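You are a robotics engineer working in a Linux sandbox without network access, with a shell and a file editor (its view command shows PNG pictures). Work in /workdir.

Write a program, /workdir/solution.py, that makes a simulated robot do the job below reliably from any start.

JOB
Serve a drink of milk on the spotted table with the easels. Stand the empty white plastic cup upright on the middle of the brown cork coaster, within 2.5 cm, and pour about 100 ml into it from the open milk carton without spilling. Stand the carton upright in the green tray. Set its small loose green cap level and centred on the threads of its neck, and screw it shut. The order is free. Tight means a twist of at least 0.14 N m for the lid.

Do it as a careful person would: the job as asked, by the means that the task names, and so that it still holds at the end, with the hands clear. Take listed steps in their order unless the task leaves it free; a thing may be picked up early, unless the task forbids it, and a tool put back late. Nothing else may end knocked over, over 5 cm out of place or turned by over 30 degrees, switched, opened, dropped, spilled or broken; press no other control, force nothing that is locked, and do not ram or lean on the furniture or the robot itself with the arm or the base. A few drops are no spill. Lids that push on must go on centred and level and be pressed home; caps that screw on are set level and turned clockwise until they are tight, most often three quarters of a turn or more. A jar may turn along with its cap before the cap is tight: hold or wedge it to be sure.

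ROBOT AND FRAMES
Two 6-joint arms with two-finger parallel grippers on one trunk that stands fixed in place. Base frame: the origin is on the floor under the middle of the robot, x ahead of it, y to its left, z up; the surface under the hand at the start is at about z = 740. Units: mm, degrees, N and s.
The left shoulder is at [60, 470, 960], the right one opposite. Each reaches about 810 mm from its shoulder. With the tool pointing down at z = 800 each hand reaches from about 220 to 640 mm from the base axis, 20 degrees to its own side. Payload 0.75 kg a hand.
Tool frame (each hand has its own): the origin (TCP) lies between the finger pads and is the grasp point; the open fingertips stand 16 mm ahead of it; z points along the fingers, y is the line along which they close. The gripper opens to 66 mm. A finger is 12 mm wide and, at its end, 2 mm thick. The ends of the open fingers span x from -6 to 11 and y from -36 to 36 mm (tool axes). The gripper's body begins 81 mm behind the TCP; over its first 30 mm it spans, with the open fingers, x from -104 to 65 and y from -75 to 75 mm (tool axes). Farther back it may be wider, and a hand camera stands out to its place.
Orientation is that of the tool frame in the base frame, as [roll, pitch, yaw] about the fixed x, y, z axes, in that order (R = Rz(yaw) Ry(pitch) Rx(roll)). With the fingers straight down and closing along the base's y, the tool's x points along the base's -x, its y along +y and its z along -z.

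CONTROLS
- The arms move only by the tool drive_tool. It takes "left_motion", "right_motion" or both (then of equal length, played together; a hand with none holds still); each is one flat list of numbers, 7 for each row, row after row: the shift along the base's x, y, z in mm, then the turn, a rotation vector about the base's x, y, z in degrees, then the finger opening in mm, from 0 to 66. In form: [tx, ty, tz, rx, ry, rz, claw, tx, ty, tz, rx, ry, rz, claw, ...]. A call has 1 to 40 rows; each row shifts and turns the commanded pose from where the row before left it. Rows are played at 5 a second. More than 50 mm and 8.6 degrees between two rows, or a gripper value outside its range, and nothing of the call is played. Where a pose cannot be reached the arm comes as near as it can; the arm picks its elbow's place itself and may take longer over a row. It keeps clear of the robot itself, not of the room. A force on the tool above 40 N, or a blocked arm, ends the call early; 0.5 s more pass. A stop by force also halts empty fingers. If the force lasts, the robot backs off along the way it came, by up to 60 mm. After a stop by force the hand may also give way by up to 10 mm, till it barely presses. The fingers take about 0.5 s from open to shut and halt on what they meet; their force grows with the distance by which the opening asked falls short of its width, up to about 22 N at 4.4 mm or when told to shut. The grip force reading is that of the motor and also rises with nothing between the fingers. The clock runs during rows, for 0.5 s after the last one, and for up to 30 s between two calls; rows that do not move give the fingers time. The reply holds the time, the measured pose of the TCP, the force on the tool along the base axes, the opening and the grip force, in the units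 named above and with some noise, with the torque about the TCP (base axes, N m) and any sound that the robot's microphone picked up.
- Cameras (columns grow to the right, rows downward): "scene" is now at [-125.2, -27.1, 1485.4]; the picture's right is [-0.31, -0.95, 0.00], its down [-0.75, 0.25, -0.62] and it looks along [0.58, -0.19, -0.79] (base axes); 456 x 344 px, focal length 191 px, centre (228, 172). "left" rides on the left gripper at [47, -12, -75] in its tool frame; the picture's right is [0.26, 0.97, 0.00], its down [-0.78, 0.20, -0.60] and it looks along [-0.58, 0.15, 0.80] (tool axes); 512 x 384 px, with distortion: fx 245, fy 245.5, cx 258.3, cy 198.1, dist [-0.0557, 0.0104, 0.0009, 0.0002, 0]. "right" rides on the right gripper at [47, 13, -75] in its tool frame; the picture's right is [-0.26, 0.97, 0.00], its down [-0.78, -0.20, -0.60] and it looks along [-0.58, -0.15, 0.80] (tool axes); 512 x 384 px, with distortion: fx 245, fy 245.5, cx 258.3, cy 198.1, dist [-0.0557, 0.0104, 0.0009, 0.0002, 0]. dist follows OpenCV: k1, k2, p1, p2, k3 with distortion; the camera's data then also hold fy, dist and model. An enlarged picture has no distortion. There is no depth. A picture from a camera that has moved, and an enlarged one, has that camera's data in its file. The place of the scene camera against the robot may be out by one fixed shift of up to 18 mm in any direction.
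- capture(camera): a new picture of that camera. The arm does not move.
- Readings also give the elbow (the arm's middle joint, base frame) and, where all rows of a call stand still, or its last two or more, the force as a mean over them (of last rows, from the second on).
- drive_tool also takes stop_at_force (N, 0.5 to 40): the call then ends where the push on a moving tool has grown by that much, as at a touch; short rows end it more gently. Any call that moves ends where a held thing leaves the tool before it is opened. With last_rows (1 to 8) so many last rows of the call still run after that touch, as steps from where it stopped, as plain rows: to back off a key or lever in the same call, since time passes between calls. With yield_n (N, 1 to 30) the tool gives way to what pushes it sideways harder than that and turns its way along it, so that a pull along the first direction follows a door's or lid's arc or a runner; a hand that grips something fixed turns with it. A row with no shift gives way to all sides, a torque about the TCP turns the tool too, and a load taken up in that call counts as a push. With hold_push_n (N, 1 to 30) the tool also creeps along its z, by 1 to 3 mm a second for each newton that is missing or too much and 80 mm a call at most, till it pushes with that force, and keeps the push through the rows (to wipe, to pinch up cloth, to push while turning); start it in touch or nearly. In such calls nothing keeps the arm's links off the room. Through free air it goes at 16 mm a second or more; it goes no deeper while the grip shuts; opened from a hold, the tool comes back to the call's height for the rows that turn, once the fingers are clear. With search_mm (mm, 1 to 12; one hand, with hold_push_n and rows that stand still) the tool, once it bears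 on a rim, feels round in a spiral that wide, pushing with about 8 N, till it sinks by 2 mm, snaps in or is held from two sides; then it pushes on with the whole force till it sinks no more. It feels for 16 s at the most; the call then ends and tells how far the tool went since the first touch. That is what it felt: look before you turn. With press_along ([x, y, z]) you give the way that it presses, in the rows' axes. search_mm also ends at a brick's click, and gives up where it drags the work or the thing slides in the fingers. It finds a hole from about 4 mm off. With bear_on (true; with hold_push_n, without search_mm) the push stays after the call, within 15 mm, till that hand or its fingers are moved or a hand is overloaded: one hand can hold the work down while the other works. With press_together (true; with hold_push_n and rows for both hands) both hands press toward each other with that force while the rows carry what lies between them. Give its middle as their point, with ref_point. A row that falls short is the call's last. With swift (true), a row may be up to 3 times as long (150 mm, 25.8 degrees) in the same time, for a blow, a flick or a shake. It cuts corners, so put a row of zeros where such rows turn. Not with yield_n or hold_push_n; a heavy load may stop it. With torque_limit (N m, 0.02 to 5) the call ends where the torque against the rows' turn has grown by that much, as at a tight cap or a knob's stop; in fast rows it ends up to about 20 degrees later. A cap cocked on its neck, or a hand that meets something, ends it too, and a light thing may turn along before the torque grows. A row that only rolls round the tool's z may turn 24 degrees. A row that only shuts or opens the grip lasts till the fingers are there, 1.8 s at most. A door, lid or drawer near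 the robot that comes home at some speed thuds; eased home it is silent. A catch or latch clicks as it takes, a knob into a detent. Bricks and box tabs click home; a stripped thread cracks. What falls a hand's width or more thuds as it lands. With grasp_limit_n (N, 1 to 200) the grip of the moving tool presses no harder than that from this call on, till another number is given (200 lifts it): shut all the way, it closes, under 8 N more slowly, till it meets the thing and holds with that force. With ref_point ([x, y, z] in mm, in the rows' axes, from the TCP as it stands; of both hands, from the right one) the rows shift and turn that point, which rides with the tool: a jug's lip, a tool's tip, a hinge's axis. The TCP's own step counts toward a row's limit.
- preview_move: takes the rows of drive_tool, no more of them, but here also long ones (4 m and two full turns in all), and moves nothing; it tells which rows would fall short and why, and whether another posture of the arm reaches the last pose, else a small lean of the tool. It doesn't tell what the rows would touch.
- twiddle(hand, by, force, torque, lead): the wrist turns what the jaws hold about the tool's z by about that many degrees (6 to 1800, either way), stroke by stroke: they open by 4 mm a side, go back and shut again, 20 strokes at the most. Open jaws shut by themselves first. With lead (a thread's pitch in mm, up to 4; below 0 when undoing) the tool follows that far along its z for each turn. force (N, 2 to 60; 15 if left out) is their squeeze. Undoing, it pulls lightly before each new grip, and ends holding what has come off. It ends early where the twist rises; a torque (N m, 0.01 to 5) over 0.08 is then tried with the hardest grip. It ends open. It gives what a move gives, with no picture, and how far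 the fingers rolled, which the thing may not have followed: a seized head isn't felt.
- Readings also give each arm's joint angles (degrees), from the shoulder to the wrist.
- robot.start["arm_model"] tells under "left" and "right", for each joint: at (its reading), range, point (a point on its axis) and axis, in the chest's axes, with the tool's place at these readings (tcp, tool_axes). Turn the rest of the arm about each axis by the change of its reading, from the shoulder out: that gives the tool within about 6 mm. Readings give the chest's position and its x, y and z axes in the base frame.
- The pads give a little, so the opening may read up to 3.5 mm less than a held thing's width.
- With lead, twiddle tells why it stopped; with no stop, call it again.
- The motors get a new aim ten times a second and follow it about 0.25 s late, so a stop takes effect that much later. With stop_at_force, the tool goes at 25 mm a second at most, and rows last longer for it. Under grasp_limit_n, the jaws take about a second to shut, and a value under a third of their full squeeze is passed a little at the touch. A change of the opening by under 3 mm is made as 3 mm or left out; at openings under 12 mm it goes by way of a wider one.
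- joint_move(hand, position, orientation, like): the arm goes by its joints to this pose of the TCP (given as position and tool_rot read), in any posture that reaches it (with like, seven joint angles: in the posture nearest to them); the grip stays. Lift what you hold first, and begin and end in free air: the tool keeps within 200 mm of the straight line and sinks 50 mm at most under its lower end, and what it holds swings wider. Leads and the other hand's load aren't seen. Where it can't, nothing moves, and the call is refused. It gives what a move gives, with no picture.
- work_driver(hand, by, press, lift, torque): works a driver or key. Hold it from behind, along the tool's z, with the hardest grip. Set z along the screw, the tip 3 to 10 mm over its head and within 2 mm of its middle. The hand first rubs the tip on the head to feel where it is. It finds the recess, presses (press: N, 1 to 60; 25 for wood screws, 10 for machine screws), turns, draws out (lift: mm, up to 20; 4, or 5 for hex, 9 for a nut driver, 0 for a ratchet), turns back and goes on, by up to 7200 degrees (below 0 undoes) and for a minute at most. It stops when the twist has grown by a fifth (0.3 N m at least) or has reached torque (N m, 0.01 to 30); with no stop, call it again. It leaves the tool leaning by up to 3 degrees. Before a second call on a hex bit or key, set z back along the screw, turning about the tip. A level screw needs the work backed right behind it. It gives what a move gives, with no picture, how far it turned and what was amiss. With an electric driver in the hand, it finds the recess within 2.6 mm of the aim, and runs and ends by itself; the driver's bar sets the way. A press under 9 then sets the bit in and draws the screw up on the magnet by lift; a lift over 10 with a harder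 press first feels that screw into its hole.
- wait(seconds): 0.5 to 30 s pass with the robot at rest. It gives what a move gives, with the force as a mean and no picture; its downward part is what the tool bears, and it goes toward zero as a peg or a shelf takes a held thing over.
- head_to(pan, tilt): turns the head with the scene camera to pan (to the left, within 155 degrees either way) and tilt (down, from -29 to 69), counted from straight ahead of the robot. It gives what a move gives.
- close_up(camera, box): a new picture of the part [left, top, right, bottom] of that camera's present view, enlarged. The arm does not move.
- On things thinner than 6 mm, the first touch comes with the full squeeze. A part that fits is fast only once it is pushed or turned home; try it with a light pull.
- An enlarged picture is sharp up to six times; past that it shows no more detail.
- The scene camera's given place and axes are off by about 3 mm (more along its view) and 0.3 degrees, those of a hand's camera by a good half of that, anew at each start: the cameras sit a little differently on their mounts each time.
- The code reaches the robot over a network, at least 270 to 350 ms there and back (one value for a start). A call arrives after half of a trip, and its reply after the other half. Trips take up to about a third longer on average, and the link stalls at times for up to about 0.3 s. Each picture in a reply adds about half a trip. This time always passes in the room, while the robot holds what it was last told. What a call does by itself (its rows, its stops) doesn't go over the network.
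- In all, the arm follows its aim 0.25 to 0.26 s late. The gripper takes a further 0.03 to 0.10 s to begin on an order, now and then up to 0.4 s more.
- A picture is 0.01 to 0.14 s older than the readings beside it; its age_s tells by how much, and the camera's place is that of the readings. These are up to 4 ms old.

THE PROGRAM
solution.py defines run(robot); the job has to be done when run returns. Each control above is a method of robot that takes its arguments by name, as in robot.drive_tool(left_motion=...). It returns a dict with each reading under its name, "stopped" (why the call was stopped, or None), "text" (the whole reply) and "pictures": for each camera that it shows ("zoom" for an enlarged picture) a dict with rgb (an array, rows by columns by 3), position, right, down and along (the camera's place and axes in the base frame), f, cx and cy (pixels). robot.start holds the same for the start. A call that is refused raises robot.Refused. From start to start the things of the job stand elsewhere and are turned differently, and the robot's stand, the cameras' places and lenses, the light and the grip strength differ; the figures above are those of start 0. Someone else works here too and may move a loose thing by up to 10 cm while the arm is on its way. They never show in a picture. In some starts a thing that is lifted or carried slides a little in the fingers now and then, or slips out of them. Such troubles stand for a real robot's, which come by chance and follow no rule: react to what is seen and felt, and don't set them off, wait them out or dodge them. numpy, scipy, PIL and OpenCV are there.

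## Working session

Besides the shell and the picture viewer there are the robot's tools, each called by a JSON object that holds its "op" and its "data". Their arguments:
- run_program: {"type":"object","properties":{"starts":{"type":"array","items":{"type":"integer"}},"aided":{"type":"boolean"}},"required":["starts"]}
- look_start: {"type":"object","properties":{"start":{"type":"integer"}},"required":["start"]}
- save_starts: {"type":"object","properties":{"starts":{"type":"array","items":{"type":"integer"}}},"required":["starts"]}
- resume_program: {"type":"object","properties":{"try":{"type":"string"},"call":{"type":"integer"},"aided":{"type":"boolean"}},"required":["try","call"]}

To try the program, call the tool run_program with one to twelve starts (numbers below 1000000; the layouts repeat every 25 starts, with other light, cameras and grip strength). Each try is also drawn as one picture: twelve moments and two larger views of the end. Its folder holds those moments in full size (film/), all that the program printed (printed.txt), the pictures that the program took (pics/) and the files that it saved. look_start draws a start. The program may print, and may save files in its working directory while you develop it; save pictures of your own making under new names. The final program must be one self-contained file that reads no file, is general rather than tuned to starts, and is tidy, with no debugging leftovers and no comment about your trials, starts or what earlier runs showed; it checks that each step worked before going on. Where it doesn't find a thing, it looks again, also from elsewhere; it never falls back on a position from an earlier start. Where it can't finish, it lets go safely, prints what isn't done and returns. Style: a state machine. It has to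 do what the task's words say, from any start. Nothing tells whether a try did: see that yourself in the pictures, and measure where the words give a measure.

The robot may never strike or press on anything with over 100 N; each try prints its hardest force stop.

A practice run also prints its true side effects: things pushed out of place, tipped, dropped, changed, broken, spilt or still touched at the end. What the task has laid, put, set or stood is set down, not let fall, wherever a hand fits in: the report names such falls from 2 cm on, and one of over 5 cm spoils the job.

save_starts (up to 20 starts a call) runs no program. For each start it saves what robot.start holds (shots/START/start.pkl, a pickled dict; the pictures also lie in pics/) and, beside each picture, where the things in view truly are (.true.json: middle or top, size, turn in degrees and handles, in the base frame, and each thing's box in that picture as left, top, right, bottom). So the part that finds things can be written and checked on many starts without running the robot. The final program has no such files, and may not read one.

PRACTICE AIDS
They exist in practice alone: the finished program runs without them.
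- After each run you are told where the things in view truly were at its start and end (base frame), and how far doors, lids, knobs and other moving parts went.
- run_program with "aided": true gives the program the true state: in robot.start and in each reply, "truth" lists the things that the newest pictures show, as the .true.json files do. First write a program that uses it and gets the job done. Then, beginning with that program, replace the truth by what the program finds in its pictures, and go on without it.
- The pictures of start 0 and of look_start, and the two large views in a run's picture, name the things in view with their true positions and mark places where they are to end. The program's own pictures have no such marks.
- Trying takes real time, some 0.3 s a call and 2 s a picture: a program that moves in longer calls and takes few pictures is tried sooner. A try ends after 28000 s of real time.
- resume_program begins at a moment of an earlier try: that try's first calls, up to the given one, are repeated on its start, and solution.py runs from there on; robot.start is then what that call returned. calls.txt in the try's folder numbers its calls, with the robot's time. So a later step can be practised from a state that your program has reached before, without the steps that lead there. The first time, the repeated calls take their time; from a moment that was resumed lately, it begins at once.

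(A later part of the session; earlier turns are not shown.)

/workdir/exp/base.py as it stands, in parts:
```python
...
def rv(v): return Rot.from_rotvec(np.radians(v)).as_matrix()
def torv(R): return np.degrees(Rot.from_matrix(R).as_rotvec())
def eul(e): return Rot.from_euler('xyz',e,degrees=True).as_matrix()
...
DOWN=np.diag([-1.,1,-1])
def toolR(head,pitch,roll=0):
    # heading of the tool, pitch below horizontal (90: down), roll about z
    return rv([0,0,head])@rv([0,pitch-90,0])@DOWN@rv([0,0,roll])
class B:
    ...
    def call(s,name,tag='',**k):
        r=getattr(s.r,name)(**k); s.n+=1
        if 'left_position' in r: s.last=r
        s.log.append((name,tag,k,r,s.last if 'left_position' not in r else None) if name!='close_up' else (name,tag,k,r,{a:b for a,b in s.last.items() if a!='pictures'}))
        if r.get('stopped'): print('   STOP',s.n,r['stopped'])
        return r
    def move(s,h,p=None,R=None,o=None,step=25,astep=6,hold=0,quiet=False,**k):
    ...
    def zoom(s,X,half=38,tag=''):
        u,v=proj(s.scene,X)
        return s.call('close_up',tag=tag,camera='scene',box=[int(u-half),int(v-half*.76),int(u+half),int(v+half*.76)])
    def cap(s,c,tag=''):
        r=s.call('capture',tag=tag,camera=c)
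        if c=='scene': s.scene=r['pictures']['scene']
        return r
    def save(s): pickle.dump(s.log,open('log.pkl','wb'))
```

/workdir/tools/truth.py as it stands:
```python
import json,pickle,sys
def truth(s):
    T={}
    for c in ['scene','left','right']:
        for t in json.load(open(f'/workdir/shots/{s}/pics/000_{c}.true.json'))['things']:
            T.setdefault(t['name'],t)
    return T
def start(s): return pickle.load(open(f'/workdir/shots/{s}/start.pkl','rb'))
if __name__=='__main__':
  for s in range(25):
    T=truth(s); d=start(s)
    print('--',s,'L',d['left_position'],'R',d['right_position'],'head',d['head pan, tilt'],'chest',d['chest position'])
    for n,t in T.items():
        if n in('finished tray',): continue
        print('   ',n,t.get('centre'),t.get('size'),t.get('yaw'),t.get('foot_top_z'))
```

View /workdir/view/a.png

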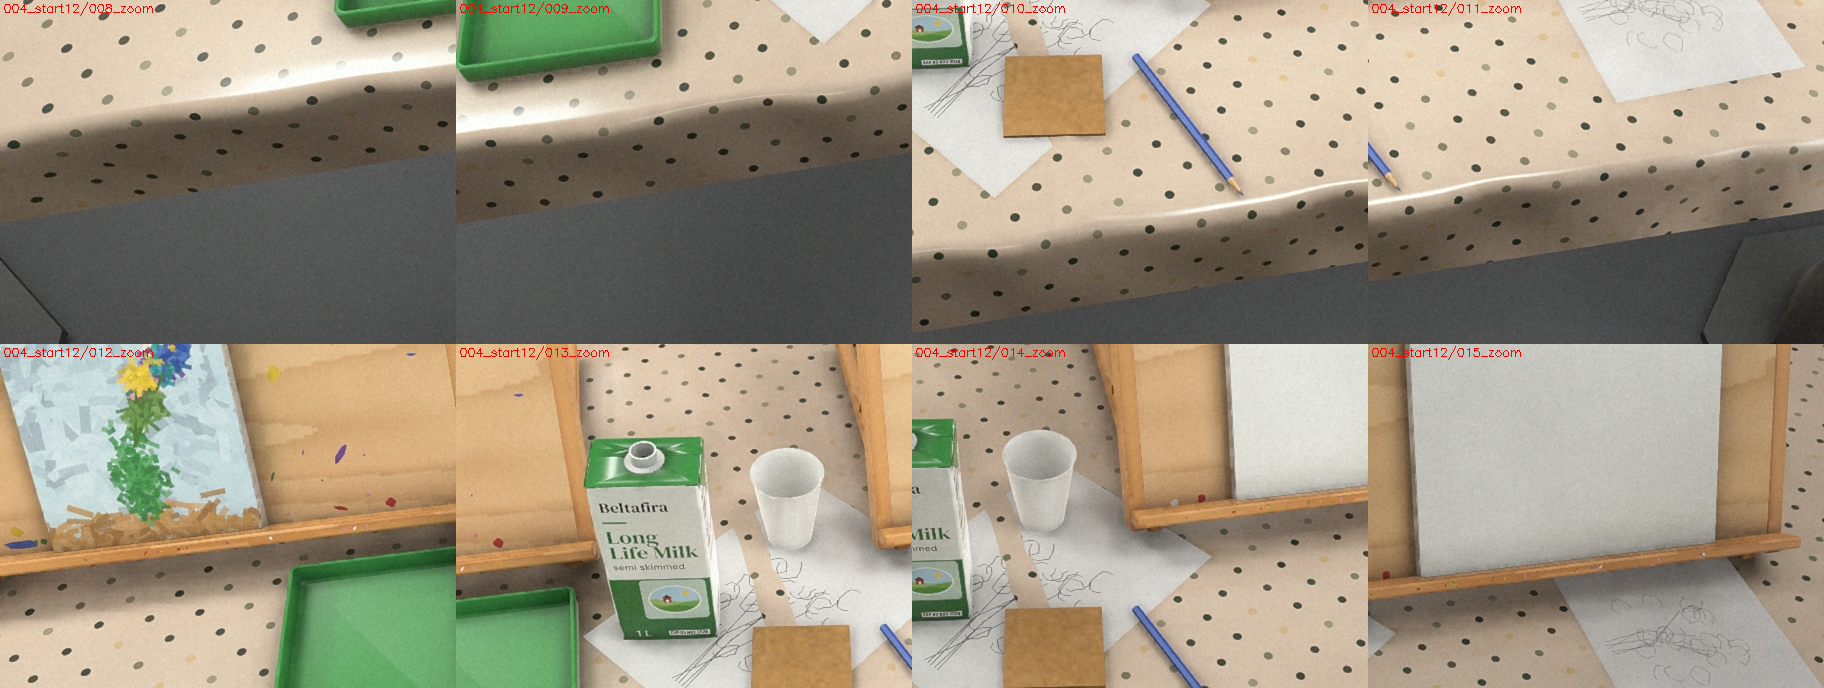

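View /workdir/view/b.png

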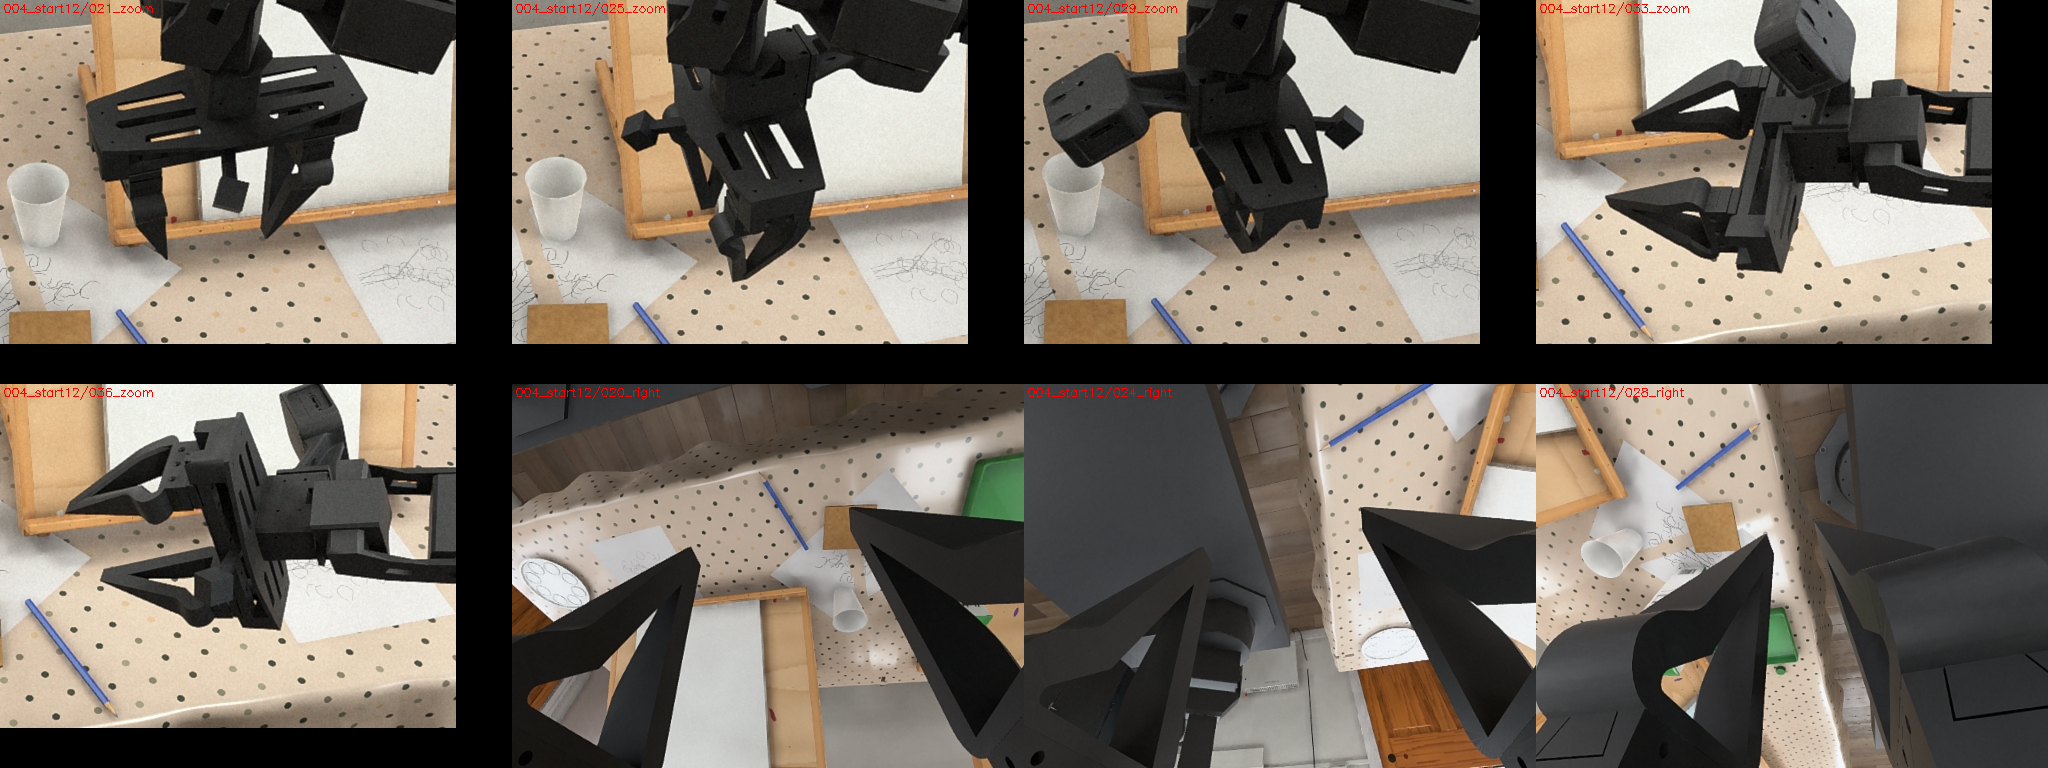

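```bash
cd /workdir; cat > tools/u.py <<'E'
import sys; sys.path.insert(0,'/workdir/exp')
from base import *
import glob
def load(run):
    d=glob.glob(f'/workdir/runs/{run}*')[0]
    return pickle.load(open(d+'/log.pkl','rb'))
def pics(L):
    out=[]
    for i,e in enumerate(L):
        if e[0]=='start':
            for c,p in e[1]['pictures'].items(): out.append((i,'start',c,p,e[1]))
        else:
            for c,p in e[3].get('pictures',{}).items(): out.append((i,e[1],c if c!='zoom' else 'zoom_'+e[2]['camera'],p,e[4] or e[3]))
    return out
def projd(p,X):
    d=np.array(X,float)-p['position']
    z=d@p['along']; x=d@p['right']/z; y=d@p['down']/z
    if 'dist' in p:
        k1,k2,p1,p2,k3=p['dist']; r2=x*x+y*y; s=1+k1*r2+k2*r2*r2
        x,y=x*s+2*p1*x*y+p2*(r2+2*x*x),y*s+p1*(r2+2*y*y)+2*p2*x*y
    uv=np.stack([p['cx']+p['f']*x,p['cy']+p.get('fy',p['f'])*y],-1)
    uv[z<=0]=-1e4
    return uv
def rect(p,x0,x1,y0,y1,z=740,res=1.0):
    xs=np.arange(x1,x0,-res); ys=np.arange(y1,y0,-res)
    X,Y=np.meshgrid(xs,ys,indexing='ij')
    uv=projd(p,np.stack([X,Y,X*0+z],-1)).astype(np.float32)
    return cv2.remap(p['rgb'][...,::-1],uv[...,0],uv[...,1],cv2.INTER_LINEAR)
E
python3 -c "
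import sys; sys.path.insert(0,'tools')
from u import *
L=load('004'); P=pics(L)
M=rect([p for p in P if p[2]=='scene'][-1][3],100,900,-700,600,res=.8)
for i,t,c,p,r in P:
    if t=='survey':
        m=rect(p,100,900,-700,600,res=.8); k=cv2.erode((m.min(2)>0).astype('u1'),np.ones((3,3)))>0; M[k]=m[k]
for x in range(100,901,100): cv2.line(M,(0,int((900-x)/.8)),(1700,int((900-x)/.8)),(0,0,255),1); cv2.putText(M,str(x),(0,int((900-x)/.8)-2),0,.5,(0,0,255))
for y in range(-700,601,100): cv2.line(M,(int((600-y)/.8),0),(int((600-y)/.8),1000),(0,0,255),1); cv2.putText(M,str(y),(int((600-y)/.8),14),0,.5,(0,0,255))
cv2.imwrite('view/a.png',M)
"
```

```text
(no output)
```

View /workdir/view/a.png

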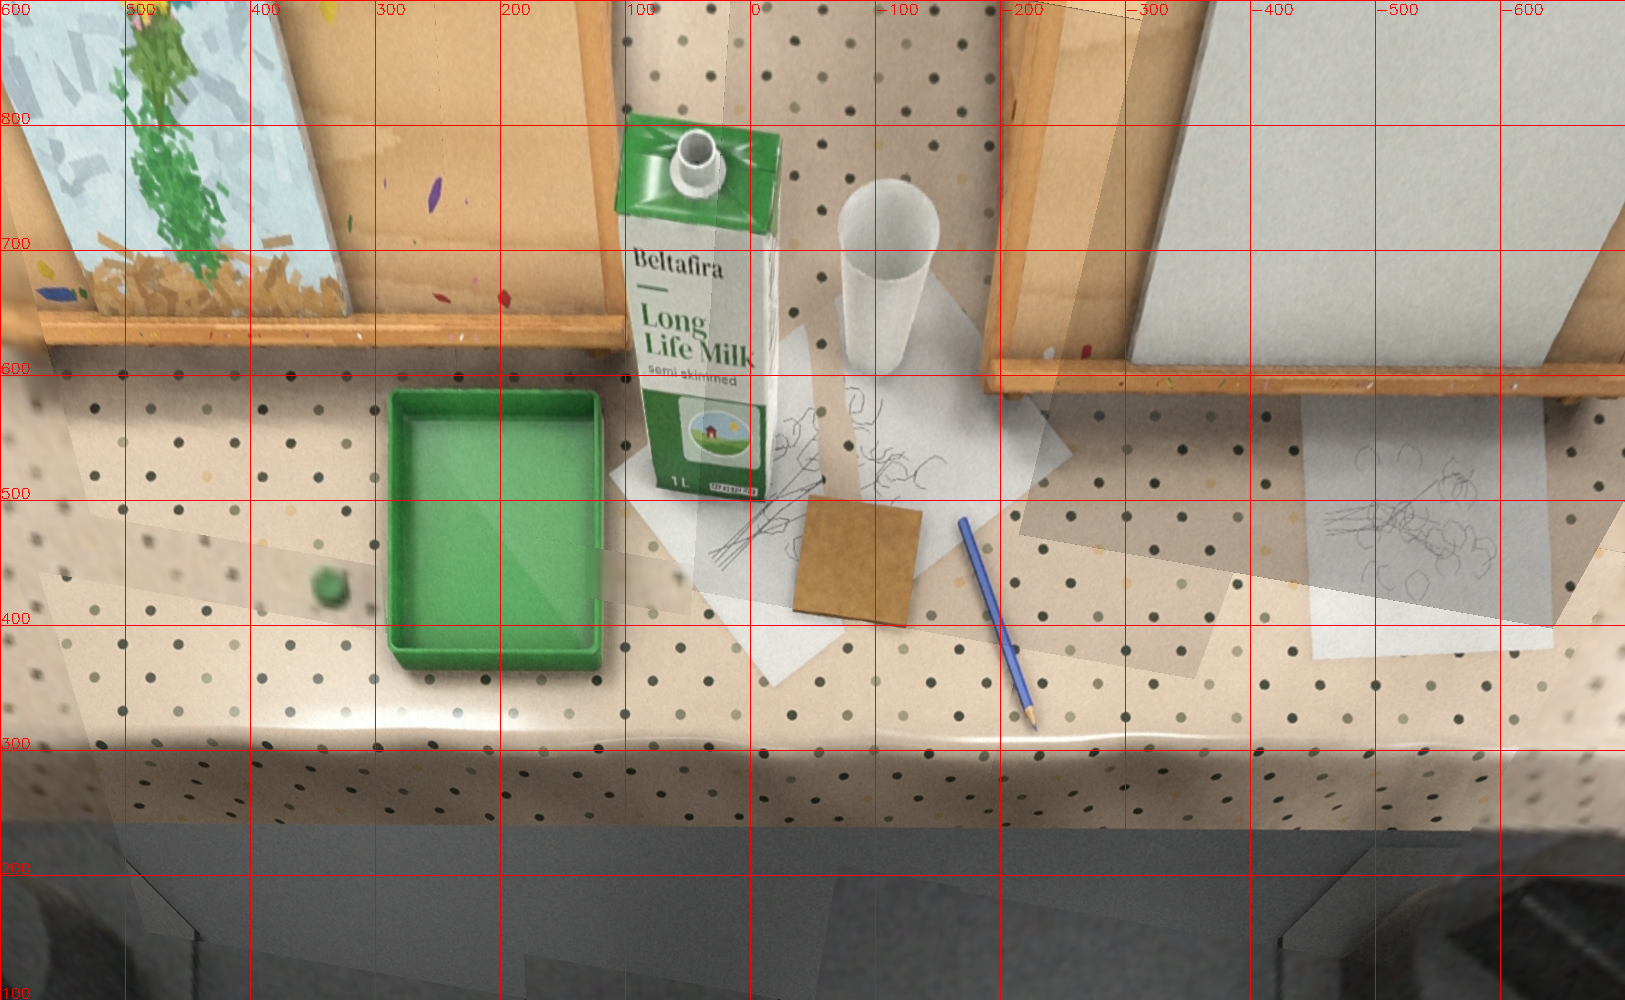

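```bash
cd /workdir; cat >> exp/base.py <<'E'
def Rz(a): c,s=np.cos(np.radians(a)),np.sin(np.radians(a)); return np.array([[c,-s,0],[s,c,0],[0,0,1.]])
def Ry(a): c,s=np.cos(np.radians(a)),np.sin(np.radians(a)); return np.array([[c,0,s],[0,1.,0],[-s,0,c]])
def wrap(a): return (np.asarray(a)+180)%360-180
class Kin:
    L1=305.85; L2=300.; L3=199.7; OFF=11.227
    LO=np.array([-175,-104,2,-175,-105,-175.]); HI=np.array([175,70,178,175,126,175.])
    def __init__(s,h):
        s.s=1 if h=='right' else -1
        s.S=np.array([60,-470*s.s,960.])
    def pts(s,q):
        H=Rz(s.s*q[0]); e=s.S+H@Ry(q[1]+s.OFF)[:,2]*s.L1
        F=H@Ry(q[1]+q[2]); w=e+F[:,2]*s.L2
        R=F@Rz(s.s*q[3])@Ry(q[4])@Rz(s.s*q[5])
        return e,w,w+R[:,2]*s.L3,R
    def fk(s,q): return s.pts(q)[2:]
    def ik(s,p,R,near):
        w=p-R[:,2]*s.L3-s.S; h=np.degrees(np.arctan2(w[1],w[0])); r=np.hypot(w[0],w[1]); d=np.linalg.norm(w)
        if d>s.L1+s.L2-1: return None
        a=np.degrees(np.arctan2(r,w[2]))
        u=a-np.degrees(np.arccos((s.L1**2+d*d-s.L2**2)/(2*s.L1*d)))
        f=a+np.degrees(np.arccos((s.L2**2+d*d-s.L1**2)/(2*s.L2*d)))
        M=(Rz(h)@Ry(f)).T@R
        b=np.degrees(np.arccos(np.clip(M[2,2],-1,1))); a4=np.degrees(np.arctan2(M[1,2],M[0,2])); a6=np.degrees(np.arctan2(M[2,1],-M[2,0]))
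        best=None
        for w3 in ([a4,b,a6],[a4+180,-b,a6+180]):
            q=np.array([s.s*h,u-s.OFF,f-u+s.OFF,s.s*w3[0],w3[1],s.s*w3[2]])
            q=near+wrap(q-near)
            if best is None or np.abs(q-near).sum()<np.abs(best-near).sum(): best=q
        return best
    def ok(s,q,m=3): return q is not None and np.all(q>s.LO+m) and np.all(q<s.HI-m)
    def jac(s,q):
        p,R=s.fk(q); J=np.zeros((6,6))
        for i in range(6):
            d=np.zeros(6); d[i]=.01; p2,R2=s.fk(q+d); J[:3,i]=(p2-p)/.01; J[3:,i]=torv(R2@R.T)/.01
        return J
KIN={h:Kin(h) for h in('left','right')}
def qread(r,h): return np.delete(np.array(r[h+'_joint angles']),2)
E
python3 -c "
import sys; sys.path.insert(0,'tools')
from u import *
from truth import *
np.set_printoptions(precision=2)
for h in ('left','right'):
  V=[]
  for s in range(25):
    m=start(s)['arm_model'][h]; P=np.array(m['point']); q=np.delete(m['at'],2)
    up=P[3]-P[1]
    p,R=KIN[h].fk(q)
    V.append([np.linalg.norm(up),np.linalg.norm(P[5]-P[3]),np.linalg.norm(m['tcp']-P[5]),np.degrees(np.arcsin(np.hypot(*up[:2])/305.85))*np.sign(up[0])-q[1],*(p-m['tcp']-[0,0,960]),*torv(R@np.array(m['tool_axes']))])
  print(np.mean(V,0),np.std(V,0))
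L=load('004')
E=[]
for e in L[1:]:
    r=e[3]
    if 'right_position' in r:
        p,R=KIN['right'].fk(qread(r,'right')); E.append([*(p-r['right_position']),*torv(R@eul(r['right_tool_rot']).T)])
print(np.mean(E,0),np.std(E,0))
"
cat > exp/e2.py <<'E'
def run(robot):
    b=B(robot); rng=np.random.default_rng(1)
    try:
        T={t['name']:t for t in robot.start['truth']}
        tr=np.array(T['finished work tray']['centre']); ca=np.array(T['long life milk carton']['centre'])
        b.call('head_to',pan=0,tilt=50)
        b.move('left',[230,380,1080],DOWN,quiet=True)
        b.move('right',[230,-420,1120],DOWN,quiet=True)
        b.cap('scene')
        for X in [(tr[0],tr[1]+250,740),(tr[0],tr[1],740),(tr[0],tr[1]-250,740),(tr[0]+220,tr[1]-250,740),(tr[0],tr[1]-500,740)]:
            b.zoom(X,55,'survey')
        for h,sg in(('left',1),('right',-1)):
            home=b.cmd[h]
            n=0
            while n<16:
                p=np.array([tr[0]+rng.uniform(-70,30),(rng.uniform(100,400) if sg>0 else rng.uniform(-400,-100)),rng.uniform(900,1080)])
                R=toolR(rng.uniform(-70,70),90)@rv([rng.uniform(-15,15),rng.uniform(-10,25),0])
                q=qread(b.last,h); p0,R0=b.cmd[h]; ok=True
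                for t in np.linspace(0,1,12):
                    pp=p0+(p-p0)*t; q=KIN[h].ik(pp,rv(torv(R@R0.T)*t)@R0,q)
                    if not KIN[h].ok(q,5) or (np.linalg.norm((pp-ca)[:2])<200 and pp[2]<1000): ok=False;break
                if not ok: continue
                n+=1
                b.move(h,p,R,hold=2,quiet=True); b.log.append(('cmd',h,dict(cmd=b.cmd[h]),b.last,None))
                b.cap(h,'cal')
            b.move(h,*home,quiet=True)
    finally: b.save()
E
cat exp/base.py exp/e2.py > solution.py
```

```text
[305.85 299.99 199.74  11.23  -0.1    0.01   0.04   0.     0.05  -0.05] [0.03 0.04 0.04 0.01 0.04 0.03 0.04 0.   0.   0.  ]
[305.85 300.01 199.74  11.23  -0.07  -0.     0.05   0.     0.04   0.05] [0.03 0.03 0.04 0.01 0.03 0.03 0.03 0.   0.   0.  ]
[-0.07  0.06  0.1   0.01  0.02  0.04] [0.17 0.21 0.2  0.05 0.04 0.05]
```

{"op": "run_program", "data": {"starts": [0,16,9], "aided": true}}

```text
start 0: the program ran to its end; ended at 132 s after 75 calls; force stops 0; side effects: none; picture: runs/005_start0/film.png
truly, at the start (base frame, mm): plastic cup middle [535.0, -242.0, 782.0], turned 17.0 degrees; cork coaster back middle [247.0, -226.0, 742.0], turned 144.0 degrees; long life milk carton middle [414.0, -154.0, 842.0], turned 52.0 degrees; finished tray top [340.0, 40.0, 744.0], turned -90.0 degrees; finished work tray middle [340.0, 40.0, 752.0], turned -90.0 degrees; lid middle [300.0, 170.0, 745.0], turned -180.0 degrees; near table easel board middle [573.0, 178.0, 909.0], turned to 56.2 degrees (shut 20.0, open 80.0); flower painting middle [539.0, 228.0, 885.0], turned -90.0 degrees; coloured pencil middle [278.0, -349.0, 744.0], turned -160.0 degrees; pencil sketch middle [405.0, -225.0, 740.0], its own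 corners [[396.0, -43.0, 740.0], [231.0, -173.0, 740.0], [414.0, -407.0, 741.0], [579.0, -277.0, 740.0]], 100% lying open; blank canvas middle [554.0, -582.0, 952.0], turned -90.0 degrees; far table easel board middle [543.0, -572.0, 909.0], turned to 56.2 degrees (shut 20.0, open 80.0)
truly, at the end (base frame, mm): plastic cup middle [535.0, -242.0, 782.0], turned 17.0 degrees; cork coaster back middle [247.0, -226.0, 742.0], turned 144.0 degrees; long life milk carton middle [414.0, -154.0, 842.0], turned 52.0 degrees; finished tray top [340.0, 40.0, 744.0], turned -90.0 degrees; coloured pencil middle [278.0, -349.0, 744.0], turned -160.0 degrees; blank canvas middle [554.0, -582.0, 952.0], turned -90.0 degrees; flower painting middle [539.0, 228.0, 885.0], turned -90.0 degrees; lid middle [300.0, 170.0, 745.0], turned -180.0 degrees; far table easel board middle [543.0, -572.0, 909.0], turned to 56.2 degrees (shut 20.0, open 80.0); near table easel board middle [573.0, 178.0, 909.0], turned to 56.2 degrees (shut 20.0, open 80.0)
truly, parts that move: near table easel board turns from 20 (shut) to 80 (open) degrees: 56.2 at the start, 56.2 to 56.2 on the way, 56.2 at the end; far table easel board turns from 20 (shut) to 80 (open) degrees: 56.2 at the start, 56.2 to 56.2 on the way, 56.2 at the end; spare table easel board turns from 20 (shut) to 80 (open) degrees: 44.4 at the start, 44.4 to 44.4 on the way, 44.4 at the end; far table easel stay turns from -45 (shut) to 60 (open) degrees: 0.2 at the start, 0.2 to 0.2 on the way, 0.2 at the end

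start 16: the program ran to its end; ended at 133 s after 75 calls; force stops 0; side effects: none; picture: runs/005_start16/film.png
truly, at the start (base frame, mm): plastic cup middle [560.0, -124.0, 782.0], turned 96.0 degrees; cork coaster back middle [409.0, -72.0, 742.0], turned 67.0 degrees; long life milk carton middle [439.0, 49.0, 842.0], turned 23.0 degrees; finished tray top [440.0, 190.0, 744.0], turned -90.0 degrees; finished work tray middle [440.0, 190.0, 752.0], turned -90.0 degrees; lid middle [400.0, 320.0, 745.0], turned -180.0 degrees; flower painting middle [639.0, 378.0, 885.0], turned -90.0 degrees; near table easel board middle [673.0, 328.0, 909.0], turned to 56.2 degrees (shut 20.0, open 80.0); coloured pencil middle [378.0, -199.0, 744.0], turned -160.0 degrees; pencil sketch middle [505.0, -75.0, 740.0], its own corners [[496.0, 107.0, 740.0], [331.0, -23.0, 740.0], [514.0, -257.0, 741.0], [679.0, -127.0, 740.0]], 100% lying open
truly, at the end (base frame, mm): plastic cup middle [560.0, -124.0, 782.0], turned 96.0 degrees; cork coaster back middle [409.0, -72.0, 742.0], turned 67.0 degrees; long life milk carton middle [439.0, 49.0, 842.0], turned 23.0 degrees; finished tray top [440.0, 190.0, 744.0], turned -90.0 degrees; lid middle [400.0, 320.0, 745.0], turned -180.0 degrees; finished work tray middle [440.0, 190.0, 752.0], turned -90.0 degrees
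truly, parts that move: near table easel board turns from 20 (shut) to 80 (open) degrees: 56.2 at the start, 56.2 to 56.2 on the way, 56.2 at the end; far table easel board turns from 20 (shut) to 80 (open) degrees: 56.2 at the start, 56.2 to 56.2 on the way, 56.2 at the end

start 9: the program ran to its end; ended at 135 s after 75 calls; force stops 0; side effects: none; picture: runs/005_start9/film.png
truly, at the start (base frame, mm): plastic cup middle [598.0, -145.0, 782.0], turned -171.0 degrees; cork coaster back middle [446.0, -158.0, 742.0], turned 1.0 degrees; long life milk carton middle [355.0, -45.0, 842.0], turned -123.0 degrees; finished tray top [440.0, 140.0, 744.0], turned -90.0 degrees; coloured pencil middle [378.0, -249.0, 744.0], turned -160.0 degrees; pencil sketch middle [505.0, -125.0, 740.0], its own corners [[496.0, 57.0, 740.0], [331.0, -73.0, 740.0], [514.0, -307.0, 741.0], [679.0, -177.0, 740.0]], 100% lying open; finished work tray middle [440.0, 140.0, 752.0], turned -90.0 degrees; lid middle [400.0, 270.0, 745.0], turned -180.0 degrees
truly, at the end (base frame, mm): plastic cup middle [598.0, -145.0, 782.0], turned -171.0 degrees; cork coaster back middle [446.0, -158.0, 742.0], turned 1.0 degrees; long life milk carton middle [355.0, -45.0, 842.0], turned -123.0 degrees; finished tray top [440.0, 140.0, 744.0], turned -90.0 degrees; lid middle [400.0, 270.0, 745.0], turned -180.0 degrees; coloured pencil middle [378.0, -249.0, 744.0], turned -160.0 degrees
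truly, parts that move: near table easel board turns from 20 (shut) to 80 (open) degrees: 56.2 at the start, 56.2 to 56.2 on the way, 56.2 at the end; far table easel board turns from 20 (shut) to 80 (open) degrees: 56.2 at the start, 56.2 to 56.2 on the way, 56.2 at the end; far table easel stay turns from -45 (shut) to 60 (open) degrees: 0.2 at the start, 0.2 to 0.2 on the way, 0.2 at the end
```

```bash
cd /workdir; cat > tools/fr.py <<'E'
from u import *
np.set_printoptions(precision=2)
for run in ['005_start0','005_start16','005_start9']:
    L=load(run)
    for h in('left','right'):
        K=KIN[h]; prev=None; rows=[]
        for e in L:
            if e[0]=='cmd' and e[1]==h:
                r=e[3]; q=K.ik(np.array(r[h+'_position']),eul(r[h+'_tool_rot']),qread(r,h)); c=e[2]['cmd']; qc=K.ik(*c,q)
                if prev is not None:
                    t=.9; qb=K.ik(prev[0]+(c[0]-prev[0])*t,rv(torv(c[1]@prev[1].T)*t)@prev[1],q)
                    J=K.jac(q); J[:3]*=180/np.pi/1000
                    tau=J.T@np.r_[r[h+'_mean force'] if h+'_mean force' in r else r[h+'_ft_force'],r[h+'_ft_torque']]
                    rows.append(np.r_[qc-qb,qc-q,tau])
                    if run.endswith('t0') and h=='right': print(np.sign(qc-qb),qc-q,tau)
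                prev=c
        A=np.array(rows); out=[]
        for i in range(6):
            k=np.abs(A[:,i])>.15
            X=np.c_[np.sign(A[k,i]),np.ones(k.sum())]; w=np.linalg.lstsq(X,A[k,6+i],rcond=None)[0]
            kp=np.polyfit(np.radians(A[:,6+i]),A[:,12+i],1)[0]
            out.append([*w,np.std(A[k,6+i]-X@w),kp])
        print(run,h); print(np.array(out).T)
E
cd tools; python3 fr.py
```

```text
005_start0 left
[[   0.16    0.65    0.39    0.33    0.21   -0.07]
 [   0.27   -0.04    0.69   -0.48   -1.16    0.05]
 [   0.44    0.59    0.58    0.83    0.6     0.6 ]
 [   9.62   38.85 -238.42    4.36   55.03    0.98]]
[ 1.  1. -1.  1. -1.  1.] [-0.25  0.8  -0.88  0.96 -0.21 -0.41] [ 0.01  1.41  5.33 -0.2   3.49 -0.06]
[ 1.  1. -1. -1.  1. -1.] [ 0.04  0.39 -0.5  -0.46  0.08 -0.29] [0.27 1.94 5.36 0.15 3.48 0.03]
[ 1. -1.  1. -1. -1.  1.] [-0.35 -1.74  0.52  0.55 -0.55  0.  ] [-0.38 -0.69 -5.66  0.03 -3.99 -0.02]
[-1. -1.  1. -1.  1. -1.] [ 0.15 -1.24  0.5  -0.66 -0.29  0.2 ] [ 0.4   0.36 -3.26  0.13 -2.73  0.01]
[ 1. -1.  1.  1. -1.  1.] [ 0.05 -0.54  0.43  0.41 -0.52  0.07] [-0.26  0.01 -4.22 -0.23 -2.21 -0.01]
[ 1.  1. -1. -1.  1.  1.] [-0.02  0.52 -0.67  0.27  0.01  0.19] [-0.18  1.47  5.04  0.14  2.74 -0.05]
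[-1. -1.  1.  1.  1. -1.] [ 0.15 -0.79  0.71 -0.1  -0.39 -0.24] [-0.61  0.18 -4.08  0.33 -2.65  0.06]
[ 1.  1.  1. -1. -1.  1.] [ 0.4   1.39  0.08 -0.22 -0.37  0.39] [-0.33 -1.17 -1.52  0.05  0.33 -0.01]
[ 1. -1.  1. -1. -1. -1.] [ 0.46 -0.68  0.75 -0.67 -0.9   0.62] [ 0.24 -0.05 -3.41  0.14 -1.81  0.01]
[-1.  1.  1. -1. -1. -1.] [ 0.61  0.92  0.32 -1.5  -0.91  1.52] [ 0.22 -1.81 -2.18  0.17 -0.23  0.1 ]
[-1. -1.  1.  1.  1.  1.] [-0.72 -0.35 -0.09  0.63 -0.68  0.15] [ 0.36  1.54  0.61  0.23 -1.32 -0.08]
[-1. -1. -1.  1. -1.  1.] [-1.   -0.67  0.27  1.11 -1.18 -0.64] [ 0.29  2.07  2.28  0.23  0.41 -0.07]
[ 1.  1. -1.  1.  1. -1.] [-0.32  0.43  0.1   0.78 -0.27 -0.85] [ 0.72  0.9   4.47 -0.64  2.14  0.04]
[-1. -1.  1. -1. -1. -1.] [ 0.22  0.14  0.25 -0.9  -0.71  0.15] [0.24 0.76 3.71 0.09 1.59 0.02]
[ 1. -1.  1. -1. -1.  1.] [-0.07 -0.47  0.47 -0.15 -0.44  0.08] [-0.4  -0.37 -4.48  0.06 -2.66 -0.03]
005_start0 right
[[  -0.06    0.72    0.39    0.54    0.19   -0.09]
 [  -0.04    0.02    0.06    0.09   -0.45    0.07]
 [   0.41    0.45    0.33    0.53    0.29    0.53]
 [  -9.85   -2.38 -391.52   -7.01  158.69    1.91]]Traceback (most recent call last):
  File "/workdir/tools/fr.py", line 9, in <module>
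    r=e[3]; q=K.ik(np.array(r[h+'_position']),eul(r[h+'_tool_rot']),qread(r,h)); c=e[2]['cmd']; qc=K.ik(*c,q)
                                                                                                   ~~~~^^^^^^
  File "/workdir/exp/base.py", line 79, in ik
    q=near+wrap(q-near)
                ~^~~~~
TypeError: unsupported operand type(s) for -: 'float' and 'NoneType'
```

```bash
cd /workdir/tools; python3 -c "
from u import *
for run in ['005_start0','005_start16']:
  L=load(run)
  for e in L:
    if e[0]=='cmd':
        h=e[1];r=e[3];c=e[2]['cmd']
        print(h[0],c[0],np.array(r[h+'_position'])-c[0],torv(eul(r[h+'_tool_rot'])@c[1].T),qread(r,h),r[h+'_mean force'],r['stopped'])
" | sed -n '1,16p;33,56p'; grep -c . ../runs/005_start0/printed.txt; python3 -c "
from u import *
L=load('005_start0'); print(L[12][3]['text'])"
```

```text
l [321.2 385.1 925.9] [-1.5  1.5 12.2] [ 0.  -1.8 -0.4] [ 15.6  -7.8 123.2   3.3  69.5  76.6] [2.02, -1.37, 7.21] None
l [352.8 222.8 998.9] [-2.9  3.4  5.6] [-0.6  1.5  0.7] [ 37.9  12.6  85.2   4.   94.4 -27.8] [-13.51, 11.14, -6.77] None
l [303.  336.5 954.6] [-1.  -0.9  4. ] [-0.5  1.3 -0.5] [ 34.   -5.7 117.2  -7.   78.   28.8] [12.11, -9.65, 2.01] None
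l [ 290.3  178.7 1035.1] [-0.2  3.3  8.4] [-0.7  0.5  0.9] [ 47.3  17.3  73.4   8.1 112.4  18.9] [-12.06, 13.95, -7.51] None
l [366.2 317.4 997.4] [-0.2 -1.7 -1.2] [-0.4  1.8  0.5] [ 31.6  14.6  87.1  -8.6 103.7   0.3] [16.1, -11.23, 2.54] None
l [ 321.6  134.8 1012.2] [ 1.6  1.  -4.6] [1.2 0.3 0.2] [41.8 13.2 85.5 21.9 83.1 77.8] [15.98, -12.94, 3.9] None
l [274.  258.6 982.7] [-0.1  0.6  3.3] [0.2 2.1 0.7] [ 44.7   5.2 100.7  -0.1  96.1 -16.2] [12.91, -11.66, 2.35] None
l [ 329.3  178.  1051.2] [-3.2  1.9  5.8] [-0.6 -0.2  0.2] [ 41.5  14.   73.7  12.1 103.4  44.7] [-14.39, 12.09, -9.11] None
l [ 284.8  345.9 1023. ] [-1.8 -0.1  4.8] [-0.   0.2  0.2] [ 20.3  -8.4 108.1  11.3  97.5  60.5] [13.84, -5.34, 5.09] None
l [ 289.1  124.5 1053.9] [-2.5  3.6  4.9] [ 0.4 -0.6  0.3] [ 55.3   1.3  89.6   2.5  76.4 105.7] [-7.88, 12.37, -6.64] None
l [ 297.4  102.1 1016.2] [-1.8  5.7  6.3] [ 0.2 -0.3  0.6] [57.1  7.6 88.3 -0.2 74.1 88.4] [-8.43, 14.41, -5.58] None
l [ 291.5  291.8 1044.9] [ 3.2 -1.7  3. ] [ 0.8 -0.6 -0.3] [ 32.7  -6.  100.    7.2  95.4  97.3] [12.47, -9.39, 3.9] None
l [ 359.5  226.8 1006.1] [-2.3  1.8  6.8] [-0.5  1.5  0.9] [ 40.8  20.8  73.7  -3.5 108.7 -25.7] [-14.22, 13.42, -5.41] None
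l [ 352.7  365.7 1018.9] [ 0.7 -2.1  2.2] [-0.7  1.9  0.1] [ 13.9  -7.1 106.1   9.6  83.4 -22.9] [14.29, -4.41, 4.5] None
l [ 353.1  118.8 1048.6] [-0.   0.5  5. ] [-0.7  1.6 -0. ] [51.  21.5 61.7 -2.1 98.6  3.6] [-12.82, 16.7, -9.99] None
l [339.1 153.6 971.3] [-0.1 -0.6 -5.1] [0.8 2.4 0.6] [ 51.8  17.   85.7  -6.9  81.9 -15.8] [13.34, -15.67, 1.99] None
l [421.2 385.1 925.9] [-5.   1.6  3.2] [ 0.6 -0.2 -0.8] [ 11.8  10.5 102.4   2.6  73.9  73. ] [-12.07, 1.76, -0.14] None
l [403.  336.5 954.6] [-1.6  2.9 -8.8] [0.2 1.4 0.3] [25.7 10.6 99.5 -8.7 79.  21.6] [5.22, -1.85, -5.24] None
l [466.2 317.4 997.4] [-0.9  0.9  2.4] [-0.7  0.4  0.3] [ 25.7  31.7  59.  -12.2 112.   -7.8] [-16.86, 8.83, -4.88] None
l [ 421.6  134.8 1012.2] [  2.9  -0.5 -16.9] [2.  1.1 0.4] [34.3 31.4 59.4 21.3 94.2 74.4] [22.08, -13.56, 3.39] None
l [ 429.3  178.  1051.2] [ 1.  -0.3  0.1] [-0.1 -0.3  1. ] [ 34.1  35.7  40.   11.1 116.7  40.2] [-20.25, 14.12, -10.07] None
l [ 384.8  345.9 1023. ] [ 1.1 -1.7 -5.5] [ 0.8  1.  -0.1] [ 15.9  10.8  86.8   9.4 101.3  56.4] [16.7, -5.1, 2.81] None
l [ 389.1  124.5 1053.9] [-2.9  1.6 -0.9] [ 1.  -0.4  0.2] [44.6 14.9 72.5  4.6 81.2 95.1] [-9.74, 9.73, -4.46] None
l [ 397.4  102.1 1016.2] [-1.9  2.5  0.7] [ 0.5 -0.3  0.4] [46.9 20.9 70.1  1.5 79.3 77.8] [-10.92, 12.62, -4.09] None
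l [ 391.5  291.8 1044.9] [ 4.9 -2.8 -7.7] [ 1.6  0.9 -0.6] [ 25.3  12.5  79.2   5.9 100.4  90.2] [16.01, -8.65, 2.78] None
l [ 459.5  226.8 1006.1] [0.6 0.1 1.2] [-0.7  0.8  1. ] [ 33.9  42.4  38.   -7.2 121.4 -34.6] [-22.29, 15.26, -7.55] None
l [ 452.7  365.7 1018.9] [  0.8  -3.2 -11.7] [-0.4  2.4 -0.1] [ 10.8  12.   85.1   9.2  86.4 -25.7] [17.98, -4.14, 2.7] None
l [ 453.1  118.8 1048.6] [ 1.2 -2.7  5.2] [-1.2  0.   0.2] [ 43.   47.7  15.6  -3.2 116.8  -5.2] [-8.85, 8.13, -2.93] None
l [ 456.7  289.6 1045.8] [  3.5  -2.2 -11.1] [ 0.1  1.8 -0.2] [23.7 14.9 75.2  1.9 88.5  1.3] [17.98, -8.62, 4.72] None
l [ 428.7  351.9 1030.8] [ 2.7 -3.5 -9. ] [-0.4  1.2  0. ] [18.5  9.  86.  -0.8 89.  -0.4] [16.11, -6.1, 2.14] None
l [ 467.2  332.4 1042.4] [-1.  -2.9  1.3] [ 0.5 -0.5  0.2] [ 11.   22.2  65.1  18.2 104.9  50.3] [-18.41, 2.88, -7.02] None
l [439.  250.1 913.9] [-1.8 -1.3 -5.9] [0.1 1.  0.2] [ 34.8  20.9  91.5 -10.3  69.2  37.1] [10.24, -6.52, 0.78] None
r [ 420.6 -164.5  953.1] [-2.4 -6.7  2.1] [ 0.6  1.2 -0.5] [39.8 20.1 82.7  0.2 73.   2.5] [-12.84, -11.68, -4.01] None
r [ 466.5 -279.5  953.1] [-4.6 -3.3  4.7] [ 0.8  1.3 -0.6] [ 22.9  32.9  63.7   4.8 103.3 -25.1] [-20.23, -8.44, -4.51] None
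r [ 388.8 -282.3  941.7] [-0.3 -3.9 -3.6] [ 0.2  2.5 -0.5] [ 30.5  24.5  83.3  -2.4  98.4 -17. ] [17.4, 9.46, -0.4] None
r [ 432.5 -191.9  993.9] [-2.5 -5.3 -1. ] [-0.4  0.4 -0.2] [27.7 28.  65.9 20.4 97.4 55.3] [-13.02, -6.88, -5.77] None
r [ 390.1 -103.5 1036.5] [-0.5 -4.8  2.9] [ 0.3 -0.3 -0.2] [ 47.1  32.6  46.4   1.5 105.9  67.1] [-17.35, -18.83, -10.77] None
r [ 408.1 -248.9  903. ] [-2.9 -2.8 -5.4] [-0.3  1.3 -0.1] [ 37.4  22.2  92.3 -10.8  75.9  41.8] [13.83, 11.34, -1.3] None
r [ 444.8 -267.2  937.7] [-4.  -4.   4.7] [ 0.5  1.2 -0.2] [ 21.9  22.9  82.3  12.4  84.9 -36.8] [-17.05, -5.73, -3.45] None
r [ 469.9 -321.4 1052.8] [-1.5 -4.2  5. ] [1.1 0.4 0.2] [ 22.4  25.1  56.3  -6.8 111.6   5.4] [-20.17, -9.22, -10.02] None
0
taken
```

```bash
cd /workdir/tools; sed -i 's/if d>s.L1+s.L2-1: return None/if d>s.L1+s.L2-.01: return None/' ../exp/base.py; cat > fr.py <<'E'
from u import *
from scipy.optimize import least_squares
np.set_printoptions(precision=2)
for run in ['005_start0','005_start16','005_start9']:
    L=load(run)
    for h in('left','right'):
        K=KIN[h]; prev=None; D=[]
        for e in L:
            if e[0]=='cmd' and e[1]==h:
                r=e[3]; q=K.ik(np.array(r[h+'_position']),eul(r[h+'_tool_rot']),qread(r,h)); c=e[2]['cmd']; qc=K.ik(*c,q)
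                if prev is not None and q[2]>35:
                    t=.9; qb=K.ik(prev[0]+(c[0]-prev[0])*t,rv(torv(c[1]@prev[1].T)*t)@prev[1],q)
                    J=K.jac(q); J[:3]*=180/np.pi/1000
                    tau=J.T@np.r_[r[h+'_mean force'],r[h+'_ft_torque']]
                    D.append((c,q,np.clip((qc-qb)/.4,-1,1),tau))
                prev=c
        def E(x): return np.array([K.ik(c[0]+x[:3],c[1]@rv(x[3:6]),q)-q for c,q,s,t in D])
        S=np.array([d[2] for d in D])
        def f(x): return np.r_[(E(x)-S*x[6:12]-x[12:18]).ravel(),x[:3]*.01,x[3:6]*.01,x[12:]*.1]
        x=least_squares(f,np.zeros(18),loss='soft_l1',f_scale=.1).x
        print(run,h,'off',x[:6],'dead',x[6:12],'bias',x[12:],'res',(E(x)-S*x[6:12]-x[12:]).std(0))
        if run.endswith('t0') and h=='left':
            for e,d in zip(E(x),D): print(d[2],e,d[3])
E
python3 fr.py
```

```text
005_start0 left off [-0.8  -1.54 13.53  1.3  -0.46  0.18] dead [0.16 0.96 0.58 0.2  0.19 0.25] bias [ 0.2  -0.7  -1.19  0.14  0.56  0.  ] res [0.1  0.37 0.25 0.12 0.24 0.17]
[ 1.  1. -1. -1.  1. -1.] [ 0.42  0.32 -2.07 -0.03  1.11 -0.1 ] [-0.02  1.39  5.45 -0.15  2.73  0.04]
[-1. -1.  1. -1. -1.  1.] [ 0.11 -1.7  -0.26 -0.03  0.24  0.48] [ 0.63 -0.19 -4.83  0.16 -2.59  0.02]
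[ 1.  1. -1.  1.  1. -1.] [ 0.49  0.32 -1.59  0.21  0.66  0.01] [ 0.2   0.83  4.69 -0.4   2.41  0.04]
[-1.   -0.21  1.   -1.   -1.   -1.  ] [ 0.05 -1.83 -0.75 -0.07  0.74 -0.26] [ 0.86  0.04 -5.01  0.13 -3.1   0.01]
[ 1. -1.  1.  1. -1.  1.] [ 0.29 -1.93 -0.67  0.42  0.14  0.43] [-1.75 -0.3  -5.53  0.21 -3.68 -0.04]
[ 1. -1.  1. -1. -1. -1.] [ 0.38 -1.43 -0.61  0.02  0.32 -0.  ] [-0.26 -0.03 -4.92 -0.11 -2.82  0.01]
[-0.24  1.   -1.    1.    0.86  1.  ] [ 0.    0.48 -2.21  0.34  1.03  0.24] [ 0.94  1.42  5.44 -0.3   3.02 -0.03]
[-1.   -1.    1.   -0.77 -0.41  1.  ] [ 0.13 -0.97 -0.95  0.14  0.35  0.09] [-0.46  0.06 -4.4   0.39 -2.19 -0.02]
[ 1.  1. -1. -1. -1.  1.] [ 0.27  0.25 -1.79 -0.14  0.38  0.06] [-0.05  1.68  5.62 -0.12  3.56 -0.03]
[ 0.55  1.   -0.51 -0.86 -0.6  -1.  ] [ 0.41  0.32 -1.66 -0.02  0.07 -0.3 ] [-0.35  1.78  6.06 -0.02  3.89  0.03]
[-1.   -1.    1.    1.    1.    0.89] [ 0.06 -1.51 -0.46  0.51  0.77  0.34] [-0.08 -0.17 -4.8   0.33 -3.33 -0.  ]
[ 1.  1. -1. -1. -1. -1.] [ 0.29  0.08 -1.6  -0.13  0.78 -0.3 ] [-0.58  0.69  4.88 -0.    2.81  0.01]
[-1. -1.  1.  1. -1. -1.] [-0.21 -1.63 -0.44  0.28  0.48 -0.41] [-0.17 -0.15 -4.61  0.29 -2.6  -0.  ]
[ 1.  1. -1. -1.  1.  1.] [ 0.41 -0.25 -1.25 -0.41  0.58  0.19] [-0.34  2.22  5.99  0.01  3.76 -0.05]
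[ 0.2 -0.9  1.  -1.  -1.  -1. ] [ 0.17 -2.1  -0.63 -0.03  0.56 -0.57] [ 0.01 -0.32 -5.57 -0.2  -3.65  0.08]
005_start0 right off [-2.17 -0.69  8.8  -0.51 -0.8  -0.2 ] dead [0.15 0.73 0.47 0.19 0.08 0.19] bias [ 0.04 -1.23 -0.35  0.03  0.4   0.  ] res [0.13 0.31 0.17 0.11 0.14 0.11]
005_start16 left off [ 3.73  0.02  3.9   0.78 -0.96 -0.44] dead [0.15 1.05 0.48 0.17 0.28 0.07] bias [-0.31 -0.72 -0.77  0.06 -0.21 -0.  ] res [0.14 0.5  0.28 0.13 0.3  0.22]
005_start16 right off [-1.83 -2.53  9.32 -1.24 -0.67 -0.15] dead [0.19 0.82 0.5  0.17 0.28 0.19] bias [ 0.14 -1.15 -0.02  0.16 -0.23  0.  ] res [0.09 0.38 0.21 0.1  0.18 0.2 ]
005_start9 left off [-1.48 -0.69  9.05  1.3  -0.59  0.08] dead [0.13 1.13 0.58 0.26 0.29 0.35] bias [ 0.21 -1.17 -0.58  0.14  0.18  0.  ] res [0.13 0.22 0.19 0.15 0.21 0.17]
005_start9 right off [ 0.47 -1.37  6.9  -0.66 -0.84 -0.09] dead [0.1  0.84 0.51 0.15 0.29 0.17] bias [-0.02 -1.08 -0.32 -0.11 -0.03  0.  ] res [0.07 0.5  0.19 0.1  0.13 0.19]
```

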